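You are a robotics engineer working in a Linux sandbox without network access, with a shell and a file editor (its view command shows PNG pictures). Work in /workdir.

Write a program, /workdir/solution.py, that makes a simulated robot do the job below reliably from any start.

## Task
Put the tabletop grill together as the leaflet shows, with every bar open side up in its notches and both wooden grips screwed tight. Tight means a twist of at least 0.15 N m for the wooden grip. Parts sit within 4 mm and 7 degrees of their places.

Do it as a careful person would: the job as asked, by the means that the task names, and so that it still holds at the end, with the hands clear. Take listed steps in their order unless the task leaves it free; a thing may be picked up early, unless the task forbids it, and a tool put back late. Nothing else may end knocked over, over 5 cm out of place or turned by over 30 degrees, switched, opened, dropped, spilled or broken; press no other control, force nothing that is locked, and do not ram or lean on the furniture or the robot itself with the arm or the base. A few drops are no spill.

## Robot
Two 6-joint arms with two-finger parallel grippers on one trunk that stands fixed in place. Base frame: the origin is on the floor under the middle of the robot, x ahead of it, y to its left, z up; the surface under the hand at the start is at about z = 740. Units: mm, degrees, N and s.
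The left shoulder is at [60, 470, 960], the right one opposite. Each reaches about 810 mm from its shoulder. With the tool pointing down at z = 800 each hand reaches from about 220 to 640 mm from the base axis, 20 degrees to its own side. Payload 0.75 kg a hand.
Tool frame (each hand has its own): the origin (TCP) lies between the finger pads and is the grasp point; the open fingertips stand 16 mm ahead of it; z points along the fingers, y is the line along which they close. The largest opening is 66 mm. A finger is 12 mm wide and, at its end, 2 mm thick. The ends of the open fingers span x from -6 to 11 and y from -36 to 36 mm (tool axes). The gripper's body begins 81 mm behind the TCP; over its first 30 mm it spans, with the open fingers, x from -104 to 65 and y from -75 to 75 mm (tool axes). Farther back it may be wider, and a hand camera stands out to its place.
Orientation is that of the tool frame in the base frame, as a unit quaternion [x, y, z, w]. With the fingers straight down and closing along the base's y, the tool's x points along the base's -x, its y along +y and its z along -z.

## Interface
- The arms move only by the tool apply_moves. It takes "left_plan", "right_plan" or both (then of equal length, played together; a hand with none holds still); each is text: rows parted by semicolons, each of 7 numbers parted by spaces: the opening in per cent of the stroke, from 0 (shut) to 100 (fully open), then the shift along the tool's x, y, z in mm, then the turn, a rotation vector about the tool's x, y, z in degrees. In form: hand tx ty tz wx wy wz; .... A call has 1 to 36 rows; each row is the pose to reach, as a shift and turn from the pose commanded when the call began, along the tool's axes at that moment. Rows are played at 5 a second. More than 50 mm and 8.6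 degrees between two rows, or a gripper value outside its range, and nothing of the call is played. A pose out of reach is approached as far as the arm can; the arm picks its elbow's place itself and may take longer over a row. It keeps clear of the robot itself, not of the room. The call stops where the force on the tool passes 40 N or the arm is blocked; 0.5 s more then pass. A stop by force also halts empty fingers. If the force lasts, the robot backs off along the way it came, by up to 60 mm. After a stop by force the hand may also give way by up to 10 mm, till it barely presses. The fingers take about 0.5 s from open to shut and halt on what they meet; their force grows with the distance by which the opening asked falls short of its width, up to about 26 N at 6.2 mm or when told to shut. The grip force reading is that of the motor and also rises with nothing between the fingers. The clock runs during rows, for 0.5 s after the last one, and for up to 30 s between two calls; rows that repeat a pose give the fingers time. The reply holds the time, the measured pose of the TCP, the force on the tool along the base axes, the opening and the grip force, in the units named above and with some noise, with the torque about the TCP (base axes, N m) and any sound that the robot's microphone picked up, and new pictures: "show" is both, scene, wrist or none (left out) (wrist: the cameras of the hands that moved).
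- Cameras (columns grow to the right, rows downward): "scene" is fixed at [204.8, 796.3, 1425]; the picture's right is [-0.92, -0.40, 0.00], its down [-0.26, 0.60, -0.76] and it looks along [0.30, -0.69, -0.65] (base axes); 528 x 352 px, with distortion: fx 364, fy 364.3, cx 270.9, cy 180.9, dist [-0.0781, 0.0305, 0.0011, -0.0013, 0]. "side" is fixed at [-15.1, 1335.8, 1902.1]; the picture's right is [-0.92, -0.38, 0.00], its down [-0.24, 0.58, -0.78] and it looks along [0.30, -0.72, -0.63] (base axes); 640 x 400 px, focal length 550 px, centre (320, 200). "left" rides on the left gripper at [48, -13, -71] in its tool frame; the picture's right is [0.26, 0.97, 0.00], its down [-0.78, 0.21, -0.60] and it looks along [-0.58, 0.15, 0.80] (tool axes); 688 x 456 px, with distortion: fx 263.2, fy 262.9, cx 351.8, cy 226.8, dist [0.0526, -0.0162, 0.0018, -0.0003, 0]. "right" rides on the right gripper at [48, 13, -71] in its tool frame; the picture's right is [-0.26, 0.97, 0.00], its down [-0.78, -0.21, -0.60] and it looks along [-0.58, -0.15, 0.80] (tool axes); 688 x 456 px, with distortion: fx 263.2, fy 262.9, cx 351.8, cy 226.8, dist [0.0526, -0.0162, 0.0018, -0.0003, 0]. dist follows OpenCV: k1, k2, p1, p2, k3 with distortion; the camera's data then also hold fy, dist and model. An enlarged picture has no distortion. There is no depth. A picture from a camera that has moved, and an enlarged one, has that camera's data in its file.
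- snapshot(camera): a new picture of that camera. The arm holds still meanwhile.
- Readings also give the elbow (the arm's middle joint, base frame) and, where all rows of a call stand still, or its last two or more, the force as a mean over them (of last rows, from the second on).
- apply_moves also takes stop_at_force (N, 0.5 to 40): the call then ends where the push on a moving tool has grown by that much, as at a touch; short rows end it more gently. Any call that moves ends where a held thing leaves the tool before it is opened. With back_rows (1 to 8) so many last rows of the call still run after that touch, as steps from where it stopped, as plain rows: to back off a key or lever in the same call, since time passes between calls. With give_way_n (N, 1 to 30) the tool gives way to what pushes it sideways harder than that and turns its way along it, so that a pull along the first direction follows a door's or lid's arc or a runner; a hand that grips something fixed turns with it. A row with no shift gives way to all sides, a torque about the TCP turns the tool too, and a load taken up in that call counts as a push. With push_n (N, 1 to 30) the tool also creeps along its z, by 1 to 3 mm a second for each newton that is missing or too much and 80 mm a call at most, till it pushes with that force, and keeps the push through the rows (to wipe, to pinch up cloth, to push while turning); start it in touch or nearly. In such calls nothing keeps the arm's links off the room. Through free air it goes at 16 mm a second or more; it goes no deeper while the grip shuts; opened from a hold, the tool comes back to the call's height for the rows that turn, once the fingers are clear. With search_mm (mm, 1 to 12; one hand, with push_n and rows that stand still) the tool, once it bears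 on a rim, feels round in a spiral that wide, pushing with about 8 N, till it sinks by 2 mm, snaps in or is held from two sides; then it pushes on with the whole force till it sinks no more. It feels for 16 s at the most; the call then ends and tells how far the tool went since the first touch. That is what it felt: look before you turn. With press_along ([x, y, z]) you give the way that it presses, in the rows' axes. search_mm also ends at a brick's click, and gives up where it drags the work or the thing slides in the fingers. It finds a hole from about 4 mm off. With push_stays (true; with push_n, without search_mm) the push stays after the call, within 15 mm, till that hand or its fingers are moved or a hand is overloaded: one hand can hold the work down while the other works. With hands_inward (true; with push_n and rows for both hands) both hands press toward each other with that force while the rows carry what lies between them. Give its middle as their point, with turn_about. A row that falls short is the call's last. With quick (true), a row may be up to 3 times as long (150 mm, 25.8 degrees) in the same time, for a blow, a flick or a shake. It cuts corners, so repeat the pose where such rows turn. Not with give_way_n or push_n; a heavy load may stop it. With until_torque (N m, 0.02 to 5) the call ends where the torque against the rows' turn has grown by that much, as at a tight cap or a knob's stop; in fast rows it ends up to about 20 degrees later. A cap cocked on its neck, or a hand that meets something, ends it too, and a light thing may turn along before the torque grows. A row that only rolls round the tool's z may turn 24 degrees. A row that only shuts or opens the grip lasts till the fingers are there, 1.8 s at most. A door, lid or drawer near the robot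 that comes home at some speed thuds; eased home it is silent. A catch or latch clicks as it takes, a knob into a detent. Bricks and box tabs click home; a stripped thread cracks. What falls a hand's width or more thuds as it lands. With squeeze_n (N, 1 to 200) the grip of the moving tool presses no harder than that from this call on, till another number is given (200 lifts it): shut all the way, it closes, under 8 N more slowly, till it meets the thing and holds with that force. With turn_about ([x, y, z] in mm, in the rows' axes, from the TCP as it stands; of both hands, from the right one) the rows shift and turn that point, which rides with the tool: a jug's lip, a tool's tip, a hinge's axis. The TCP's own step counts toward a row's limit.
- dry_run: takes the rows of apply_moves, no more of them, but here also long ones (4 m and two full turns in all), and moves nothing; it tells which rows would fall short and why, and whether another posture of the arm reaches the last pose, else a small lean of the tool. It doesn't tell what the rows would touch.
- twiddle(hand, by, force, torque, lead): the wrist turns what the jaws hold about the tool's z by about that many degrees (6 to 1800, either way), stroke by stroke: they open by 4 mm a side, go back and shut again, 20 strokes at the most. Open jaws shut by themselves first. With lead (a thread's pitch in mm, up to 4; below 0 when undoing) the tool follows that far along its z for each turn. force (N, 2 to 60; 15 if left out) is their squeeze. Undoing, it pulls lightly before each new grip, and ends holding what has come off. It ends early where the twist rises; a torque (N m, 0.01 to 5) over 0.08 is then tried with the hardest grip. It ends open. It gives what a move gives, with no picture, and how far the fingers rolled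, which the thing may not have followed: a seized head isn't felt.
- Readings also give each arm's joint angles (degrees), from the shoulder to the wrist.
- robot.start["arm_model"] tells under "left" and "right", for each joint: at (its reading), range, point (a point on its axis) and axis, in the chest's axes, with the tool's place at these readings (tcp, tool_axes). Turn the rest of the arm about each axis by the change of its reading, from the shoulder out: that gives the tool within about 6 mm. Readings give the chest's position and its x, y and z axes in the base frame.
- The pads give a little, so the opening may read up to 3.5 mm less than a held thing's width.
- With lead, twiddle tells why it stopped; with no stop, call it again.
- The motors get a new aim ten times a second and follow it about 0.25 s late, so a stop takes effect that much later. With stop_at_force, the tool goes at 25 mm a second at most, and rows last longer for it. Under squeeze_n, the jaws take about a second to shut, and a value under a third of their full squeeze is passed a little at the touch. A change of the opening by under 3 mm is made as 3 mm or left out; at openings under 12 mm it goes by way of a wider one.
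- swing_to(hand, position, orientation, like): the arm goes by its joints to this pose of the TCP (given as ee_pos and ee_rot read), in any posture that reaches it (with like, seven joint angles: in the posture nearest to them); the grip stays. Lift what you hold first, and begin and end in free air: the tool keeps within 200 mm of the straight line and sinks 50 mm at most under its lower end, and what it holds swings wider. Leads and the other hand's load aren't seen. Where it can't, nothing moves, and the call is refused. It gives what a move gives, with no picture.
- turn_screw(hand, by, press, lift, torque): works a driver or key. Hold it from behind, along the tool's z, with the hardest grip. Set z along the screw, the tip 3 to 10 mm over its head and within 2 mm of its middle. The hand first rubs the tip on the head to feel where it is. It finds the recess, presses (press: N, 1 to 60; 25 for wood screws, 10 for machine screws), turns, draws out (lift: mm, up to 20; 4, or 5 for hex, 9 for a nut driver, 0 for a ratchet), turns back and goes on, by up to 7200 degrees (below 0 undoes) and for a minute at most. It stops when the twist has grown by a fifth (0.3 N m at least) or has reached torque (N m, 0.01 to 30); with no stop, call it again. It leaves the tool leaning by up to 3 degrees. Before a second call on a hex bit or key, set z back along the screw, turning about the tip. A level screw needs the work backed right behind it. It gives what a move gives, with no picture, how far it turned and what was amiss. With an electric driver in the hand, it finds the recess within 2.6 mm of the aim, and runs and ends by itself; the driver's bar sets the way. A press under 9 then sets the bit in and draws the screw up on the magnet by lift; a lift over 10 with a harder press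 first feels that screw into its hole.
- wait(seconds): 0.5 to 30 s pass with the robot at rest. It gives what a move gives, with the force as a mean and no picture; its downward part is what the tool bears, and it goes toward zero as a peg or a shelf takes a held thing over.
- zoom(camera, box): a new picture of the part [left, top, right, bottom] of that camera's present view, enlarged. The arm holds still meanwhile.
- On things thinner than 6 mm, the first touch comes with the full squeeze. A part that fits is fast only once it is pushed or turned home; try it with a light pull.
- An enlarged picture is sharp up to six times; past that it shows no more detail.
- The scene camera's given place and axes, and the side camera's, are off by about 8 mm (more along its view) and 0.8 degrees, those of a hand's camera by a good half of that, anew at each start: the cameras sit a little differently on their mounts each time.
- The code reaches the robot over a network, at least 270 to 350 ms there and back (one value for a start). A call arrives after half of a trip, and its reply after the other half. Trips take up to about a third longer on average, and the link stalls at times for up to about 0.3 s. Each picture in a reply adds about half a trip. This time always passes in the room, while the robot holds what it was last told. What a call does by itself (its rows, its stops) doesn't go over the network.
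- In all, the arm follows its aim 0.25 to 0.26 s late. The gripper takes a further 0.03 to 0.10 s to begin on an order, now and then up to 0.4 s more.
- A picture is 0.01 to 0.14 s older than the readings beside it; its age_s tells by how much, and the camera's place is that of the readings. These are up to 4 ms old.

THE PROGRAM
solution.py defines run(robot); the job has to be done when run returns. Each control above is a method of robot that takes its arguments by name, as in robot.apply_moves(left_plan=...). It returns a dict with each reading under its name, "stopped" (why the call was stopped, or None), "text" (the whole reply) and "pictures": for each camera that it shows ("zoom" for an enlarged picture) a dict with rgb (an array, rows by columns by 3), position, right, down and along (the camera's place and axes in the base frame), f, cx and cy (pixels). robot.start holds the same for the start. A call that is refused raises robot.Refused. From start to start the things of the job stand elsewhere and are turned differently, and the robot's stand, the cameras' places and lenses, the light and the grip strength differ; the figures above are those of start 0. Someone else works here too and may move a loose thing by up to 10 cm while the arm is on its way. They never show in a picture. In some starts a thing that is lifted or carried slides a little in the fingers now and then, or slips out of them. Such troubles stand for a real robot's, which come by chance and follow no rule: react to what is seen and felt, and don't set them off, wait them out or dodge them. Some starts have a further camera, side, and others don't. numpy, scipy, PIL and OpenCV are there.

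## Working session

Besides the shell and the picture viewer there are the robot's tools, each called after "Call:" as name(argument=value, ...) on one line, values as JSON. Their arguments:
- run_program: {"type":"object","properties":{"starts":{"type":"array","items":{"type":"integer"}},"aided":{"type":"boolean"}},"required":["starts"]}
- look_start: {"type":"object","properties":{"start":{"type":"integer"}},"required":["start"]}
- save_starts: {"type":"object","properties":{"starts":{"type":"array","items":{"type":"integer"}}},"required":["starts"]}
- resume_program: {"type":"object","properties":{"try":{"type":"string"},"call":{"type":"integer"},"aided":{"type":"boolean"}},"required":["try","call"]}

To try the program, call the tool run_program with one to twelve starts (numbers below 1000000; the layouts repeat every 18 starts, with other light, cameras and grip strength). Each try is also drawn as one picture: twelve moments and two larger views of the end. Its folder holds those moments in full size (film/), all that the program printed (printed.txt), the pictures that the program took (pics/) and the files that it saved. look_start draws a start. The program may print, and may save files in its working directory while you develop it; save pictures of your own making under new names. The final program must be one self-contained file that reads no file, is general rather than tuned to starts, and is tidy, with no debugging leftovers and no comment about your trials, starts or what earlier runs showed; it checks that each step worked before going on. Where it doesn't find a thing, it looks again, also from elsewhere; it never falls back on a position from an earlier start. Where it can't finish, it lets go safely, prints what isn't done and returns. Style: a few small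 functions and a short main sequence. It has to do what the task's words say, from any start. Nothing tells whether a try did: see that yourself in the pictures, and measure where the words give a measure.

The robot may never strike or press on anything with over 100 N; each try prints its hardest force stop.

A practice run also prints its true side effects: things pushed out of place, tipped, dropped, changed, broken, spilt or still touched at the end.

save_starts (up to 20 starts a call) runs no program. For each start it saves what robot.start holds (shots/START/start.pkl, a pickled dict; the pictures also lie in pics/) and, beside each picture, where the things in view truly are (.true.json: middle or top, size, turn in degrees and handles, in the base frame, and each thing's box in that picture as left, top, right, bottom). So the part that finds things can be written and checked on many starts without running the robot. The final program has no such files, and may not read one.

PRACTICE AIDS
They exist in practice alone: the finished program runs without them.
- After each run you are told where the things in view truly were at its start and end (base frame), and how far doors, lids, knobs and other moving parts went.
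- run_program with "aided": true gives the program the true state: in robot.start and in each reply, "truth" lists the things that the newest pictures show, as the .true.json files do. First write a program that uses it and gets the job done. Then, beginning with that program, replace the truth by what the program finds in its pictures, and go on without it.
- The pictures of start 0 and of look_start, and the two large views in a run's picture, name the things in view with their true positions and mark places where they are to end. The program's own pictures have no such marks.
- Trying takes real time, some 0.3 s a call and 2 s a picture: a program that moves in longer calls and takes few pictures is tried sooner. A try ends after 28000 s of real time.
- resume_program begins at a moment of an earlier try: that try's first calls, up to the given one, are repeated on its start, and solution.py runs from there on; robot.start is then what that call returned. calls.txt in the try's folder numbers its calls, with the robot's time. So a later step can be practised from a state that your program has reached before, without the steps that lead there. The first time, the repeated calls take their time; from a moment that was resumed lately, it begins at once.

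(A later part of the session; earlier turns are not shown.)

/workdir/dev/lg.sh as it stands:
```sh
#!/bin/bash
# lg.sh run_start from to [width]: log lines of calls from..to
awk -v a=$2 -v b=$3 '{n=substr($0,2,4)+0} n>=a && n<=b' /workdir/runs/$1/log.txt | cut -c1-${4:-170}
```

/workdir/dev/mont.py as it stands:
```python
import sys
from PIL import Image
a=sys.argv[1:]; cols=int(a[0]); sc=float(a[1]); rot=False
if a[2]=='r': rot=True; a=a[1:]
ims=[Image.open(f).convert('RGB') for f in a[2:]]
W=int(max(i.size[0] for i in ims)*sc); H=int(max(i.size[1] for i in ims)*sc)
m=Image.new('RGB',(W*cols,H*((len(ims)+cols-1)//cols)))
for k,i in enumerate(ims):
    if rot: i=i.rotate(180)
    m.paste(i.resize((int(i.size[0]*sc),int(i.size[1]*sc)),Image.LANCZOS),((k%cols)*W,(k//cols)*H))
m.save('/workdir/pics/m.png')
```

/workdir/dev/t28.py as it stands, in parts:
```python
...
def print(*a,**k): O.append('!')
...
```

```bash
cd /workdir; sed -n 75,238p src/h_look.py
```

```text
        return False
    step = step_of(inv(place @ shift(*thing.shape.middle)) @ thing.pose @ thing.kind.spins @ shift(*thing.shape.middle))
    ends = step[:, :3] * np.maximum(0.5, np.array([0, 1, 1]) * thing.shape.high[0] * DEG) * (1, 1, len(thing.kind.spins) < 3)
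    gaps = np.maximum(norm(step[:, 3:] * (0.8, 0.8, 1), axis=1), norm(ends, axis=1))
    return bool(((gaps < within) & (abs(step[:, 2]) < 20)).any())


def verify(world, thing, guess, views):
    """Takes two closer looks from other sides at what may be a thing. True if two views agree on its pose."""
    kind, centre, close = thing.kind, carry(guess, thing.shape.middle[None])[0], []
    for _ in range(2):
        for view in look_over(world, looker(world, centre[1]), (*centre[:2], thing.shape.radius + 25), views[-1:] + close):
            close.append(view)
            observe(world, view)
    relief = relief_of(world.known() if kind.grasps else [])
    stances = turn("x", np.arange(0, 181, 30)) if len(kind.stances) > 2 else kind.stances
    turns = (turn("z", heading(guess)) @ BOTH_WAYS[:, None] @ stances).reshape(-1, 4, 4)
    poses = [guess, *settled(relief, thing.shape, shift(*centre) @ turns @ shift(*-thing.shape.middle))]
    trials = [(pose, leeway(relief, kind, pose), view) for view in close[:1] for pose in poses]
    return (hunt(world, thing, trials + trials_in(world, close, kind, (*centre[:2], 60)), close + views, needed=2)
            or hunt(world, thing, leaning(world, close, kind, (*centre[:2], 60)), close + views, needed=3))


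def discover(world, thing, views, area):
    """Tries to find a lost thing anywhere in an area; where it was lost, it may lean on something. True if it is found."""
    before = world.save()
    if not (hunt(world, thing, trials_in(world, views[-1:], thing.kind, area), views)
            or area[:2] == thing.last and hunt(world, thing, leaning(world, views, thing.kind, area), views)):
        return False
    guess = thing.pose
    world.restore(before)
    return verify(world, thing, guess, views)


def search(world, things, views, area):
    """Tries to find lost things in the views, first in their seats and then anywhere in an area."""
    for anywhere in (False, True):
        failed = []
        for thing in things:
            if thing.pose is None and thing.kind.name not in failed:
                seats = [(seat, SEATED, view) for view in views[-1:] for seat in free_seats(world, thing.kind)]
                if not (discover(world, thing, views, area) if anywhere else hunt(world, thing, seats, views)):
                    failed.append(thing.kind.name)


def find(world, things):
    """Looks for lost things round where they were last, each place from two sides, and then all over the table."""
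    places = [(*place, 170) for place in dict.fromkeys(thing.last for thing in things if thing.pose is None)]
    everywhere = [(x, y, 170) for x in (340, 560) for y in range(-500, 501, 200)]
    everywhere.sort(key=lambda area: min((np.hypot(area[0] - x, area[1] - y) for x, y, _ in places), default=0))
    for area in places + everywhere:
        arm, views = looker(world, area[1]), []
        for _ in range(2):
            if all(thing.pose is not None for thing in things):
                return
            for view in look_over(world, arm, area, views):
                views.append(view)
                observe(world, view)
                search(world, things, views, (*area[:2], area[2] + 60))


def relocate(world, thing, guesses, views):
    """Finds a thing anew: at one of the guesses (pose, spread), in the views, or by looking round. What is on it goes along."""
    riders = [(part, inv(thing.pose) @ part.pose) for part in world.riders(thing)]
    for lost in [thing] + [part for part, _ in riders]:
        lost.lose()
    for view in views:
        observe(world, view)
    if not hunt(world, thing, [(*guess, view) for view in views[-1:] for guess in guesses], views):
        search(world, [thing], views, (*thing.last, 150))
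        find(world, [thing])
    if thing.pose is None:
        raise Trouble(f"the {thing.kind.name} is not to be seen")
    for part, pose in riders:
        world.put(part, thing.pose @ pose, SEATED)


def reexamine(world, thing, earlier):
    """Takes a close look at a thing that has not shown where it should, and looks for it if it is not there."""
    close = look_over(world, looker(world, thing.pose[1, 3]), (*thing.pose[:2, 3], min(170, thing.shape.radius + 25)), earlier)
    if close and thing not in observe(world, close[0]):
        relocate(world, thing, [(thing.pose, ANYHOW if thing.kind.grasps else LEVEL)], close)


def inspect(world):
    """Looks at the grill from two sides."""
    views, shown, matched = [], [], []
    for arm in world.arms:
        for view in look_over(world, arm, (*world.box.pose[:2, 3], 150), views):
            views.append(view)
            matched += observe(world, view)
            shown += [part for part in world.riders(world.box) if shows_much(world, view, part)]
    for thing in [world.box] + world.riders(world.box):
        if thing not in matched and (thing in shown or thing is world.box):
            reexamine(world, thing, views)


def find_board(world, board, views, bare, mix_ups):
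    """A board is known by what lies on it. That also matches one place on, or turned, so its bare outline decides."""
    before, kind = world.save(), board.kind
    if board.pose is None and hunt(world, board, trials_in(world, views, kind, WHOLE_TABLE), views, least=200):
        guess, close = board.pose, []
        world.restore(before)
        for _ in range(2):
            close += look_over(world, looker(world, guess[1, 3]), (*guess[:2, 3], 170), close)
        views += close
        board.kind = kind._replace(shape=bare, tint=ANY_COLOUR)
        if not hunt(world, board, [(guess @ step, LEVEL, view) for view in close for step in mix_ups], views[::-1]):
            board.kind = kind


def find_boards(world, views):
    """True once the firebox, the rack of bars and the board with the other parts are found."""
    if world.box.pose is not None or hunt(world, world.box, trials_in(world, views, BOX, WHOLE_TABLE), views, least=200):
        find_board(world, world.rack, views, RACK, shift(y=[-30, 0, 30]))
        find_board(world, world.board, views, BOARD, [*shift(y=[-38, 0, 38]), *shift(y=[112, 150, 188]) @ turn("z", 180)])
    return all(board.pose is not None for board in world.things[:3])


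def survey(world):
    """Learns how the cameras sit and finds the firebox, the boards and the parts that have seats on them."""
    world.barriers = [block((150, 999), (-800, 800), (TABLE, 860)), block((620, 999), (-800, 800), (TABLE, 1010))]
    for arm in world.arms:
        swing(world, arm, HOME)
    views = []
    for attempt in range(3):
        for arm in world.arms:
            own = [view for view in views if view.arm is arm]
            for y in (0, 380, 0, 330):
                own += look_over(world, arm, (480, -y * arm.side, 170), own[-2::-2], enlarge=False)
            views = [view for view in views if view.arm is not arm] + own
            if world.box.pose is None:
                world.learn_mount(arm, [view.picture for view in own])
        if find_boards(world, views):
            break
    if world.box.pose is None:
        raise Trouble("the firebox is not to be seen")
    world.barriers = leaflet_room(world.box)
    world.table = table_top(world, views)
    for thing in world.things[3:]:
        hunt(world, thing, [(seat, SEATED, views[-1]) for seat in free_seats(world, thing.kind)[len(thing.kind.seats):]], views[::-1])
        board = world.rack if thing.kind is GRILL_BAR else world.board
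        thing.last = thing.last if board.pose is None else tuple(board.pose[:2, 3])


def table_top(world, views):
    """Points that are surely on the table: under the boards, and from there to its near edge, where that shows."""
    corners = np.concatenate([carry(board.pose, board.shape.corners)[:, :2] for board in world.known()])
    xs, scores = corners[:, 0].min() - np.arange(0, 160, 2), 0
    for view in views:
        picture, back = unexplained(world, view), inv(camera_of(view))
        points = carry(back, block(xs, np.arange(-550, 551, 10), [TABLE])).reshape(len(xs), -1, 3)
        normals = picture.normals(points, back[:3, 1]) * picture.shows(points)[..., None]
        scores = scores + picture.rate(picture.project(points), normals, 1.5)
    edge = xs[np.argmax(scores > max(0.25, 0.8 * scores.max()))]
    return np.concatenate([corners, np.column_stack([np.full(len(corners), edge), corners[:, 1]])])


def leaflet_room(box):
    """Steps that enclose the leaflet, which leans back behind the firebox."""
    x, y = carry(box.pose, FIREBOX.corners)[:, 0].max() + 55, box.pose[1, 3]
    return [block((x + 30 * k, 999), (y - 250, y + 250), (TABLE, TABLE + 52 * (k + 1))) for k in range(5)]
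```

```bash
cd /workdir; for r in runs/033_start* runs/032_start*; do grep -a "  see " $r/log.txt | python3 -c "
import sys,re
for l in sys.stdin:
    for m in re.finditer(r'(firebox0|rack2|board1)(!?):(\d+)/([\d.]+)/([\d.]+)',l):
        if float(m[5])>3.5 and not m[2] and int(m[3])>120: print('$(basename $r)', l[:38], m[0])
"; done | awk '{n=substr($0,index($0,"[")+1,4)+0} n>45' | head -70; python3 dev/mont.py 2 1 runs/033_start129/v0786.jpg runs/033_start129/v0788.jpg runs/033_start129/v0858.jpg runs/033_start129/v0861.jpg
```

```text
033_start126 [ 203   478]   see 203 left f275 fireb board1:178/0.80/5.8
033_start128 [ 338   709]   see 336 right f275 fire rack2:215/0.53/25.7
033_start129 [ 788  1521]   see 788 right f753 fire firebox0:153/0.69/6.7
033_start129 [ 791  1527]   see 791 left f275 fireb firebox0:175/0.80/7.6
033_start129 [ 858  1627]   see 858 right f679 fire firebox0:160/0.65/6.1
033_start129 [ 861  1633]   see 861 left f275 fireb firebox0:159/0.76/7.1
033_start129 [1000  1810]   see 1000 right f790 fir firebox0:175/0.70/4.7
033_start130 [ 725  1377]   see 725 right f552 fire firebox0:187/0.66/4.3
033_start130 [ 728  1382]   see 728 left f275 fireb firebox0:203/0.80/4.0
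033_start132 [ 809  1565]   see 809 right f459 fire firebox0:181/0.63/5.4
033_start133 [  48   165]   see 48 right f518 board board1:174/0.69/7.7
033_start133 [  65   228]   see 65 right f570 board board1:163/0.74/7.5
033_start133 [ 776  1522]   see 776 left f275 fireb firebox0:141/0.74/4.3
033_start133 [ 849  1646]   see 849 left f275 fireb firebox0:153/0.75/20.6
033_start135 [  66   232]   see 66 left f427 firebo firebox0:270/0.67/3.6
033_start135 [ 616  1367]   see 616 right f776 fire firebox0:192/0.56/4.1
033_start139 [ 412   904]   see 412 right f701 fire firebox0:265/0.67/8.2
033_start140 [  48   169]   see 48 right f541 board board1:165/0.67/4.8
033_start141 [  47   155]   see 47 right f527 board board1:191/0.57/22.7
033_start141 [ 649  1403]   see 649 right f581 fire rack2:132/0.83/4.7
```

View /workdir/pics/m.png

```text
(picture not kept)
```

```bash
cd /workdir; sed -n 110,219p src/d_world.py
```

```text
        self.tries = collections.Counter()
        ends = np.cumsum([18] * len(arms) + [6] * len(things))
        for member, first, end in zip(arms + things, [0, *ends], ends):
            member.slot = slice(first, end)
        self.doubt = np.eye(ends[-1])
        for arm in arms:
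            self.doubt[arm.slot, arm.slot] = arm.first_doubt()

    def known(self, *but):
        return [thing for thing in self.things if thing.pose is not None and thing not in but]

    def riders(self, board):
        """The parts that stand on a board, or in the firebox."""
        parts = [thing for thing in self.known() if thing.kind.grasps and not thing.holder and not board.kind.grasps]
        return [part for part in parts if board.bears(part.pose)]

    def other(self, arm):
        return self.arms[arm is self.arms[0]]

    def save(self):
        return self.doubt.copy(), [arm.errors.copy() for arm in self.arms], [thing.pose for thing in self.things]

    def restore(self, saved):
        self.doubt = saved[0].copy()
        for arm, errors in zip(self.arms, saved[1]):
            arm.errors = errors.copy()
        for thing, pose in zip(self.things, saved[2]):
            thing.pose = pose

    def put(self, thing, pose, spread):
        """Starts anew on a thing's pose; spread is along the base's axes, or the tool's for a held thing."""
        thing.pose, thing.misses = pose, 0
        self.doubt[thing.slot] = self.doubt[:, thing.slot] = 0
        self.doubt[thing.slot, thing.slot] = self.own_axes(thing, spread)

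    def loosen(self, thing, spread):
        """Allows that a thing has moved, together with what stands on it."""
        G = np.zeros((len(self.doubt), 6))
        for other in [thing] + self.riders(thing):
            G[other.slot] = adjoint(inv(other.pose) @ thing.pose)
        self.doubt += G @ self.own_axes(thing, spread) @ G.T

    def drift(self, arm, travelled):
        """An arm's errors are not quite the same in another posture."""
        joints = slice(arm.slot.start, arm.slot.start + 6)
        self.doubt[joints, joints] += variance([0.03, 0.04, 0.04, 0.1, 0.1, 0.1]) * min(1, travelled.max() / 40)

    def own_axes(self, thing, spread):
        middle = carry(thing.pose, thing.shape.middle[None])[0]
        A = adjoint(inv(thing.pose) @ shift(*middle))
        return A @ variance(spread) @ A.T

    def relative(self, view, thing):
        """A thing's pose in a view, and how it depends on all unknowns."""
        camera, G = camera_of(view), np.zeros((6, len(self.doubt)))
        place = view.arm.tool(view.q) @ thing.pose if thing.holder is view.arm else thing.where()
        A = adjoint(inv(place))
        G[:, thing.slot] = np.eye(6)
        G[:, view.arm.slot][:, 12:] = -A @ adjoint(camera)
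        if thing.holder is not view.arm:
            G[:, view.arm.slot] -= A @ view.arm.tool_slopes(view.q)
            if thing.holder:
                G[:, thing.holder.slot] += A @ thing.holder.tool_slopes(thing.holder.q)
        return inv(camera) @ place, G

    def screens(self, view, *but):
        """Whatever may stand between the camera and a thing."""
        back = inv(camera_of(view))
        hands = [(gripper_shape(round(view.width), 2), inv(view.arm.lens()), 1.0)]
        hands += [(gripper_shape(round(arm.width)), back @ arm.tool(), 3.0) for arm in self.arms if arm is not view.arm]
        return hands + [(other.shape, back @ other.where(), -0.3) for other in self.known(*but)]

    def fit(self, view, thing, spread):
        pose, G = self.relative(view, thing)
        doubt = G @ self.doubt @ G.T + self.own_axes(thing, spread)
        return align(view.picture, thing.shape, pose, doubt, self.screens(view, thing))

    def learn(self, view, thing, fit, spread=None):
        """Takes a fit in. One that contradicts what was known shows that the thing has moved by up to spread."""
        H, noise, total = fit.information, self.own_axes(thing, (0.05, 0.05, 0.05, 0.2, 0.2, 0.2)), 0
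        pose, G = self.relative(view, thing)
        gap = step_of(inv(pose) @ fit.pose)
        if spread and gap @ solve(np.eye(6) + H @ (G @ self.doubt @ G.T + noise), H @ gap) > 20:
            self.loosen(thing, spread)
        for _ in range(3):
            gain = self.doubt @ G.T @ inv(np.eye(6) + H @ (G @ self.doubt @ G.T + noise))
            change = gain @ (fit.pull + H @ (gap + (G * total).sum(1))) - total
            total = total + change
            for arm in self.arms:
                arm.errors += change[arm.slot]
            for other in self.known():
                other.pose = other.pose @ frame(change[other.slot])
            shrink = gain @ H @ G @ self.doubt
            pose, G = self.relative(view, thing)
            gap = step_of(inv(pose) @ fit.pose)
        self.doubt -= (shrink + shrink.T) / 2

    def learn_mount(self, arm, pictures):
        """The fingers alone stay sharp in the mean of an arm's pictures."""
        picture = copy.copy(pictures[0])
        picture.log = np.log(np.mean([np.exp(p.log) for p in pictures], 0))
        mount = slice(arm.slot.start + 12, arm.slot.stop)
        A = adjoint(arm.mount)
        fit = max((align(picture, FINGERS, inv(arm.mount @ shift(z=z)), A @ self.doubt[mount, mount] @ A.T)
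                   for z in (-8, 0, 8)), key=lambda fit: fit.quality)
        arm.errors[12:] = step_of(inv(fit.pose @ arm.mount))
        self.doubt[mount, mount] = variance((0.25, 0.25, 0.25, 0.35, 0.35, 0.4))
        return fit.quality > 0.65
```

```bash
cd /workdir; for r in runs/033_start* runs/032_start* runs/030_start*; do grep -a "torque grew\|  roll \|SCREWED\|slid off" $r/log.txt | grep -av "text apply" | awk -v r=$(basename $r) '/STOPPED/{s=$0; sub(/.*stopped in row /,"",s); sub(/ .*/,"",s); getline; print r, "row", s, substr($0,14,110); next} /slid|SCREWED/{print r, "   ", substr($0,14,40)}' ; done | cut -c1-140 | grep -av SCREWED | head -70
```

```text
033_start126 row 5   roll right -160->-115 tcp [ 0.29 -0.04 53.84] w 26.3 T -0.3 F [-1.9, -3.1, -0.2]
033_start126 row 12   roll left -160->-11 tcp [ 0.42 -0.38 50.7 ] w 26.3 T -0.25 F [3.0, -1.3, 1.0]
033_start128 row 9   roll left -159->-51 tcp [-0.34 -0.06 53.55] w 26.2 T -0.16 F [-4.7, 2.8, -0.3]
033_start128     TROUBLE the fingers have slid off the wo
033_start128 row 3   roll right -33->-27 tcp [ 1.52 -0.71 56.72] w 26.2 T -0.24 F [4.5, 5.5, 1.9]
033_start129 row 9   roll left -160->-44 tcp [-0.38 -0.3  51.44] w 26.2 T -0.22 F [-1.1, 1.6, -0.1]
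033_start129 row 3   roll right -160->-152 tcp [ 0.29 -0.73 54.24] w 26.2 T -0.23 F [-5.3, -5.3, 0.3]
033_start130 row 6   roll left -158->-100 tcp [-0.44  0.25 55.12] w 26.2 T -0.33 F [-0.3, -0.3, -0.1]
033_start130 row 11   roll right -159->-21 tcp [ 1.11 -3.77 54.45] w 26.2 T -0.3 F [-12.7, -10.8, 0.1]
033_start132 row 5   roll left -161->-97 tcp [-0.34  0.06 54.09] w 26.2 T -0.3 F [-0.7, 0.7, 0.0]
033_start132 row 13   roll right -160->-1 tcp [ 0.38  0.07 52.57] w 26.2 T -0.23 F [8.3, 7.1, 1.8]
033_start133 row 4   roll left -160->-129 tcp [ 5.48  7.91 57.  ] w 7.6 T 0.05 F [5.5, -6.2, 1.9]
033_start133     TROUBLE the fingers have slid off the wo
033_start133 row 2   roll left -46->-44 tcp [ 0.16  0.92 57.4 ] w 25.9 T -0.27 F [-5.8, 3.5, 0.3]
033_start133 row 21   roll left -159->146 tcp [-1.34  0.95 53.21] w 26.2 T -0.2 F [1.1, -3.3, 1.8]
033_start135 row 9   roll left -159->-56 tcp [-0.64 -0.57 51.79] w 26.4 T -0.24 F [2.3, -2.3, 2.0]
033_start135 row 21   roll right -159->144 tcp [ 0.43  0.13 50.18] w 26.4 T -0.35 F [-1.3, -0.2, 0.3]
033_start139 row 9   roll left -159->-36 tcp [ 0.12 -0.29 52.38] w 26.2 T -0.24 F [0.3, 1.0, 1.1]
033_start139     TROUBLE the fingers have slid off the wo
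033_start139 row 2   roll right -42->-38 tcp [ 1.83 -0.33 56.62] w 26.4 T -0.21 F [1.4, 0.8, 0.4]
033_start140 row 13   roll right -160->5 tcp [ 0.5   0.5  58.12] w 26.3 T -0.28 F [11.2, 6.1, 2.3]
033_start140 row 8   roll left -160->-68 tcp [-0.25 -0.29 51.15] w 26.6 T -0.26 F [1.1, 1.8, 0.7]
033_start141 row 21   roll left -159->132 tcp [-1.06  2.57 53.93] w 26.2 T -0.28 F [6.6, -3.3, 2.0]
033_start141 row 4   roll right -159->-121 tcp [ 0.23  1.82 53.94] w 26.2 T -0.23 F [-0.9, -0.4, 0.4]
030_start108 row 6   roll right -160->-97 tcp [-0.95  0.97 54.16] w 26.2 T -0.3 F [-0.4, 1.1, 0.3]
030_start108 row 12   roll left -160->-21 tcp [ 0.11  0.24 52.4 ] w 26.2 T -0.26 F [-3.1, 2.0, -0.2]
030_start111 row 4   roll right -160->-116 tcp [-0.16 -1.12 55.33] w 26.0 T -0.17 F [5.5, 5.7, 1.3]
030_start111 row 8   roll left -160->-61 tcp [-0.68 -0.11 56.89] w 26.2 T -0.23 F [4.2, -2.5, 1.1]
030_start111 row 3   roll right -28->-20 tcp [ 1.49 -0.26 55.02] w 26.2 T -0.3 F [-0.5, -0.5, 0.3]
030_start111 row 2   roll left 60->65 tcp [-0.97  0.41 52.79] w 26.2 T -0.4 F [-1.0, 1.0, 1.6]
030_start114 row 5   roll left -159->-106 tcp [-0.23  0.66 54.25] w 26.2 T -0.15 F [-0.2, 0.1, -0.3]
030_start114 row 5   roll right 74->120 tcp [  0.57 -12.6   60.1 ] w 26.2 T -0.08 F [-0.5, -2.0, -0.4]
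030_start114 row 16   roll right -159->50 tcp [-0.91 -0.31 53.2 ] w 26.6 T -0.26 F [3.3, 2.6, 1.2]
030_start115 row 3   roll left -160->-134 tcp [-0.96 -1.28 52.84] w 26.4 T -0.26 F [-13.5, 7.8, -0.3]
030_start115 row 6   roll right -159->-94 tcp [ 1.47 -0.67 50.95] w 26.4 T -0.38 F [-1.2, -3.5, 0.5]
030_start117 row 10   roll left -160->-44 tcp [-0.61 -0.48 55.25] w 26.2 T -0.19 F [2.2, -2.7, 2.6]
030_start117 row 2   roll right -158->-155 tcp [ 0.33 -0.86 53.75] w 26.2 T -0.29 F [-1.9, -1.9, -0.4]
030_start122 row 21   roll right -160->139 tcp [ 1.6  -0.61 50.84] w 26.4 T -0.32 F [6.6, 12.5, 3.3]
030_start123 row 9   roll left -160->-46 tcp [-0.33 -0.99 57.1 ] w 26.2 T -0.25 F [6.1, -4.6, 1.5]
030_start123     TROUBLE the fingers have slid off the wo
030_start123 row 3   roll right -37->-26 tcp [-2.35  0.65 56.53] w 26.4 T -0.27 F [-3.7, -3.8, -1.3]
030_start123 row 3   roll right -37->-30 tcp [-5.    0.8  53.88] w 26.4 T -0.17 F [-0.7, -1.2, 0.4]
```

```bash
cd /workdir; dev/lg.sh 033_start128 690 720 190 | grep -a "roll\|nudge\|STOP\|insert"; echo; dev/lg.sh 033_start139 845 872 190 | grep -a "roll\|nudge\|STOP\|insert"; echo; dev/lg.sh 030_start123 815 840 190 | grep -a "roll\|nudge\|STOP\|insert"
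```

```text
[ 690  1333]     nudge right moved [-0.38 -0.21 -3.55] err [0.84 0.61 0.95] max 1.3 elbow 83 F [2.2, 1.8, 2.6]
[ 691  1334]     nudge right moved [-0.29  0.21 -3.  ] err [0.53 0.81 1.5 ] max 1.2 elbow 83 F [2.4, 1.1, 3.2]
[ 692  1335]     nudge right moved [ 0.27 -0.85 -2.47] err [0.51 0.01 1.75] max 0.8 elbow 83 F [-6.2, -6.2, 5.1]
[ 693  1336]     nudge right moved [-0.08  0.06 -0.11] err [ 0.61 -0.21  2.35] max 0.7 elbow 83 F [-1.3, -2.7, 8.9]
[ 693  1336] inserted 5.0 grip16 [-0.15  0.07  0.12 -0.18 -0.62  4.96]
[ 694  1341]   roll right -48->148 tcp [-1.25  0.6  57.2 ] w 26.0 T -0.01 F [5.7, 4.6, 11.2]
[ 696  1346]   roll right 148->-159 tcp [-3.46  1.45 57.98] w 34.0 T 0.04 F [-3.6, -3.1, 1.3]
[ 697  1347]     nudge right moved [-1.37 -3.25 -3.2 ] err [0.24 0.19 0.78] max 0.4 elbow 83 F [-2.8, -1.6, 1.9]
[ 699  1356]   roll right -160->147 tcp [ 0.11  0.28 53.32] w 26.2 T 0.08 F [-1.1, -2.3, 2.0]
[ 701  1361]   roll right 148->-159 tcp [-1.59  1.35 55.19] w 34.2 T 0.03 F [0.1, 0.5, 0.6]
[ 702  1362]     nudge right moved [-1.11 -1.   -1.18] err [0.29 0.47 0.01] max 0.8 elbow 82 F [4.0, 2.9, -0.2]
[ 704  1369]   roll right -159->147 tcp [-0.15  0.08 53.44] w 26.2 T 0.05 F [-4.5, -5.9, 0.0]
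[ 706  1374]   roll right 147->-159 tcp [-2.55  0.94 55.21] w 34.2 T 0.0 F [-2.8, -3.8, -1.3]
[ 707  1374]     nudge right moved [-1.12 -1.69 -0.77] err [-0.13  0.66  0.44] max 1.0 elbow 82 F [4.0, 3.2, -1.1]
[ 709  1381]   roll right -160->148 tcp [-0.36  0.37 53.98] w 26.2 T 0.04 F [4.3, 2.0, 0.3]
[ 711  1386]   roll right 148->-159 tcp [-1.77  1.03 56.06] w 34.2 T 0.0 F [-5.0, -4.4, -2.6]
[ 712  1387]     nudge right moved [-0.1  -0.2  -1.32] err [0.93 1.42 0.75] max 2.0 elbow 81 F [7.0, 5.2, 0.3]
[ 713  1388]     nudge right moved [-2.01 -1.8  -1.25] err [-1.13 -0.57 -0.5 ] max 1.3 elbow 82 F [1.6, 2.1, -1.1]
[ 715  1396]   roll right -159->147 tcp [ 1.17 -0.91 53.24] w 26.2 T 0.06 F [1.3, 0.7, 0.8]
[ 717  1400]   roll right 148->-159 tcp [-1.14  0.14 55.72] w 34.2 T -0.04 F [-2.8, -2.3, -0.5]
[ 719  1404] STOPPED apply_moves stopped in row 6 (right hand): the held thing left the tool; the commanded pose is now the measured one
[ 719  1404]   roll right -160->-78 tcp [11.54 10.69 56.94] w 0.0 T -0.01 F [4.2, 4.1, 0.0]

[ 845  1748]     nudge right moved [ 0.22 -0.52 -2.99] err [ 0.   -1.64 -0.61] max 1.7 elbow 101 F [4.0, -0.7, 7.1]
[ 846  1749]     nudge right moved [ 0.11 -0.01  0.  ] err [ 0.15 -1.62  3.  ] max 1.7 elbow 101 F [2.1, -3.2, 11.4]
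[ 846  1749] inserted 5.3 grip16 [ 0.06  0.12 -0.12 -0.3   0.61  5.25]
[ 847  1754]   roll right -55->148 tcp [-0.59 -0.72 55.98] w 26.2 T -0.01 F [5.1, 0.2, 10.9]
[ 849  1759]   roll right 148->-159 tcp [-1.58 -2.37 53.31] w 34.2 T -0.05 F [-2.2, -1.1, -0.7]
[ 850  1760]     nudge right moved [ 3.59 -2.37  0.53] err [ 1.15 -1.06 -0.16] max 1.9 elbow 101 F [-4.8, -2.9, -1.4]
[ 851  1761]     nudge right moved [-0.67  1.26  0.96] err [0.42 0.26 0.8 ] max 0.6 elbow 101 F [-6.5, -6.2, -2.7]
[ 853  1770]   roll right -159->148 tcp [-1.22 -0.34 54.43] w 26.2 T 0.02 F [-3.2, -3.6, -1.1]
[ 855  1775]   roll right 148->-159 tcp [-2.21  0.02 54.95] w 34.2 T -0.05 F [-1.8, -1.2, -1.6]
[ 856  1776]     nudge right moved [ 0.85 -1.87 -0.58] err [0.77 0.19 0.38] max 0.9 elbow 101 F [7.2, 5.6, 0.0]
[ 858  1782]   roll right -159->148 tcp [-1.45 -0.44 53.8 ] w 26.2 T 0.04 F [3.3, 1.5, 0.6]
[ 860  1788]   roll right 148->-159 tcp [-1.78  0.5  54.1 ] w 34.2 T -0.05 F [3.2, 3.0, -2.5]
[ 862  1796]   roll right -159->148 tcp [-1.61 -0.39 53.42] w 26.2 T 0.02 F [-2.4, -3.1, -2.6]
[ 864  1801]   roll right 148->-159 tcp [-1.88  0.01 53.9 ] w 34.2 T 0.0 F [2.1, 1.6, -0.9]
[ 865  1802]     nudge right moved [ 0.16 -0.36  0.06] err [ 0.12  1.54 -0.04] max 1.7 elbow 101 F [5.0, 4.1, -0.8]
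[ 867  1810]   roll right -159->147 tcp [-0.84 -0.25 53.57] w 26.2 T 0.22 F [-0.4, -0.5, 0.1]
[ 869  1815]   roll right 148->-159 tcp [-1.69  0.29 53.87] w 34.2 T -0.02 F [2.3, 2.3, -2.4]
[ 871  1821] STOPPED apply_moves stopped in row 7 (right hand): the held thing left the tool; the commanded pose is now the measured one
[ 871  1821]   roll right -159->-64 tcp [16.5   5.14 55.9 ] w 0.0 T 0.0 F [-2.5, -1.4, -0.4]

[ 815  1581]     nudge right moved [-0.73  0.35 -3.93] err [-0.77 -2.07  0.54] max 2.3 elbow 93 F [-13.4, -13.8, 8.2]
[ 816  1582]     nudge right moved [ 0.2  0.1 -0.1] err [-0.65 -1.95  3.82] max 2.1 elbow 93 F [-12.6, -11.9, 17.6]
[ 816  1582] inserted 4.8 grip16 [ 0.2   0.48  0.08 -0.62 -0.24  4.82]
[ 817  1587]   roll right -36->147 tcp [ 0.69  0.49 54.88] w 26.4 T 0.04 F [-13.9, -14.7, 15.9]
[ 819  1592]   roll right 148->-160 tcp [-0.57  0.02 52.89] w 34.3 T -0.04 F [-5.6, -5.3, -1.2]
[ 821  1598]   roll right -160->147 tcp [-0.49  0.15 52.9 ] w 26.4 T -0.01 F [-1.2, -2.9, 0.6]
[ 823  1603]   roll right 147->-160 tcp [-1.82  0.7  53.72] w 34.3 T -0.03 F [0.3, 0.0, -0.7]
[ 825  1611]   roll right -160->147 tcp [-1.22  0.22 53.32] w 26.4 T 0.04 F [-1.7, -3.2, 0.4]
[ 827  1616]   roll right 147->-160 tcp [-1.84  0.81 53.83] w 34.3 T -0.03 F [2.6, 1.8, -1.2]
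[ 829  1624]   roll right -160->147 tcp [-1.4   0.09 53.02] w 26.4 T 0.02 F [1.5, 2.4, 0.9]
[ 831  1629]   roll right 147->-160 tcp [-2.71  1.66 54.94] w 34.3 T 0.02 F [2.2, 1.8, -0.3]
[ 832  1630]     nudge right moved [-2.63 -2.49 -1.28] err [-0.49 -0.18 -0.34] max 0.7 elbow 94 F [8.2, 9.1, -2.9]
[ 834  1640]   roll right -160->148 tcp [ 0.57 -0.95 52.96] w 26.4 T 0.01 F [-1.1, -0.1, -2.5]
[ 836  1644]   roll right 148->-160 tcp [-0.39 -0.11 53.78] w 34.3 T -0.02 F [5.2, 4.0, -2.0]
[ 838  1650] STOPPED apply_moves stopped in row 9 (right hand): the held thing left the tool; the commanded pose is now the measured one
[ 838  1650]   roll right -160->-35 tcp [13.3   3.82 55.37] w 0.0 T 0.02 F [-4.7, -3.0, -0.2]
```

```bash
cd /workdir; cp solution.py /tmp/solution_033.py; sed -n 716,720p runs/033_start128/calls.txt; cat > dev/t_roll.py <<'E'
import numpy as np
HAND = "right"
def run(robot):
    def show(tag, r):
        print(tag, "q5 %.1f" % r[HAND + "_joint angles"][6], "pos", np.round(np.array(r[HAND + "_ee_pos"]) - p0, 1), "w", r[HAND + "_grip_width"], "T", r[HAND + "_torque"][2], (r.get("stopped") or "")[:75])
    p0 = np.array(robot.start[HAND + "_ee_pos"]); show("start", robot.start)
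    def rows(opening, angles): return {HAND + "_plan": ";".join(f"{opening} 0 0 0 0 0 {a}" for a in angles)}
    for rate, torque in VARIANTS:
        r = robot.apply_moves(**rows(0, rate * np.arange(1, 1 + min(22, 130 // rate))), until_torque=torque, squeeze_n=200); show(f"rate {rate} torque {torque}", r)
        if r[HAND + "_grip_width"] < 22: return
        r = robot.apply_moves(**rows(51.5, [0, 0]))
        back = -160 - r[HAND + "_joint angles"][6]
        r = robot.apply_moves(**rows(51.5, np.linspace(0, back, 9)[1:]))
        r = robot.apply_moves(**rows(0, [0, 0]), squeeze_n=200); show("   again", r)
VARIANTS = [(7, 0.12), (7, 0.12), (5, 0.12), (10, 0.12), (15, 0.12), (15, 0.12)]
E
cp dev/t_roll.py solution.py
```

```text
716 1396.7 s apply_moves
717 1400.3 s apply_moves
718 1401.5 s apply_moves
719 1404.4 s apply_moves
720 1408.2 s apply_moves
```

Call:
resume_program(try="033_start128", call=718)

```text
start 128: the program ran to its end; ended at 1441 s after 24 calls; force stops 0; side effects: br grip1 is still touched; picture: runs/034_start128/film.png
truly, at the start (base frame, mm): grill firebox middle [491.0, 33.0, 787.0], turned -92.0 degrees; grill bar middle [440.0, 457.0, 761.0], turned -90.0 degrees; grill bar middle [441.0, 427.0, 761.0], turned -90.0 degrees; grill bar middle [441.0, 397.0, 761.0], turned -90.0 degrees; grill bar middle [441.0, 367.0, 761.0], turned -90.0 degrees; grill bar middle [441.0, 337.0, 761.0], turned -90.0 degrees; grill bar middle [441.0, 307.0, 761.0], turned -90.0 degrees; grill bar middle [441.0, 277.0, 761.0], turned -90.0 degrees; notched bearer middle [450.0, -201.0, 766.0], turned 0.0 degrees; notched bearer middle [450.0, -239.0, 766.0], turned 0.0 degrees; grease gutter middle [450.0, -281.0,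 756.0], turned 0.0 degrees; coal pan middle [362.0, -403.0, 767.0], turned -161.0 degrees; grease cup middle [518.0, -355.0, 765.0], turned -90.0 degrees; wooden grip middle [575.0, -330.0, 773.0], turned -90.0 degrees; wooden grip middle [577.0, -396.0, 762.0], turned -155.0 degrees; grill parts board middle [450.0, -295.0, 750.0], turned -90.0 degrees
truly, at the end (base frame, mm): grill firebox middle [428.0, 32.0, 787.0], turned -92.0 degrees; grill bar middle [447.0, 61.0, 845.0], turned -92.0 degrees; grill bar middle [447.0, 31.0, 845.0], turned -92.0 degrees; grill bar middle [450.0, 121.0, 845.0], turned -92.0 degrees; grill bar middle [450.0, 91.0, 845.0], turned -92.0 degrees; grill bar middle [445.0, 1.0, 845.0], turned 88.0 degrees; grill bar middle [446.0, -29.0, 845.0], turned 88.0 degrees; grill bar middle [444.0, -59.0, 845.0], turned -92.0 degrees; notched bearer middle [396.0, 33.0, 830.0], turned 88.0 degrees; notched bearer middle [496.0, 30.0, 830.0], turned -92.0 degrees; grease gutter middle [359.0, 35.0, 826.0], turned -92.0 degrees; coal pan middle [447.0, 33.0, 808.0], turned 88.0 degrees; grease cup middle [351.0, 35.0, 776.0], turned -47.0 degrees; wooden grip middle [434.0, 200.0, 784.0], turned -76.0 degrees; wooden grip middle [423.0, -136.0, 784.0], turned -158.0 degrees; grill parts board middle [450.0, -296.0, 750.0], turned -90.0 degrees
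start q5 -159.6 pos [0. 0. 0.] w 26.2 T 0.12 
rate 7 torque 0.12 q5 -107.8 pos [ 0.6 -1.1  0. ] w 26.2 T -0.11 stopped in row 8 (right hand): the torque grew by the amount asked; the com
   again q5 -159.6 pos [-0.3 -0.2  0.2] w 26.0 T -0.1 
rate 7 torque 0.12 q5 -157.3 pos [-0.1 -0.3  0.1] w 26.0 T -0.3 stopped in row 3 (right hand): the torque grew by the amount asked; the com
   again q5 -160.1 pos [-0.5 -0.5  0.3] w 26.2 T -0.04 
rate 5 torque 0.12 q5 -157.9 pos [-0.3 -0.5  0.2] w 26.2 T -0.31 stopped in row 3 (right hand): the torque grew by the amount asked; the com
   again q5 -160.1 pos [-0.8 -0.7  0.1] w 26.0 T -0.1 
rate 10 torque 0.12 q5 -155.9 pos [-1.3 -0.4 -0.1] w 26.2 T -0.26 stopped in row 2 (right hand): the torque grew by the amount asked; the com
   again q5 -159.8 pos [-0.8 -0.3 -0.2] w 26.0 T 0.04 
rate 15 torque 0.12 q5 -152.8 pos [ 0.5 -0.2 -0.1] w 26.2 T -0.28 stopped in row 3 (right hand): the torque grew by the amount asked; the com
   again q5 -160.2 pos [-1.  -0.8  0. ] w 26.0 T -0.1 
rate 15 torque 0.12 q5 -156.3 pos [-1.1 -0.8  0.1] w 26.2 T -0.25 stopped in row 2 (right hand): the torque grew by the amount asked; the com
   again q5 -160.1 pos [-1.  -0.8 -0.1] w 26.0 T 0.03
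```

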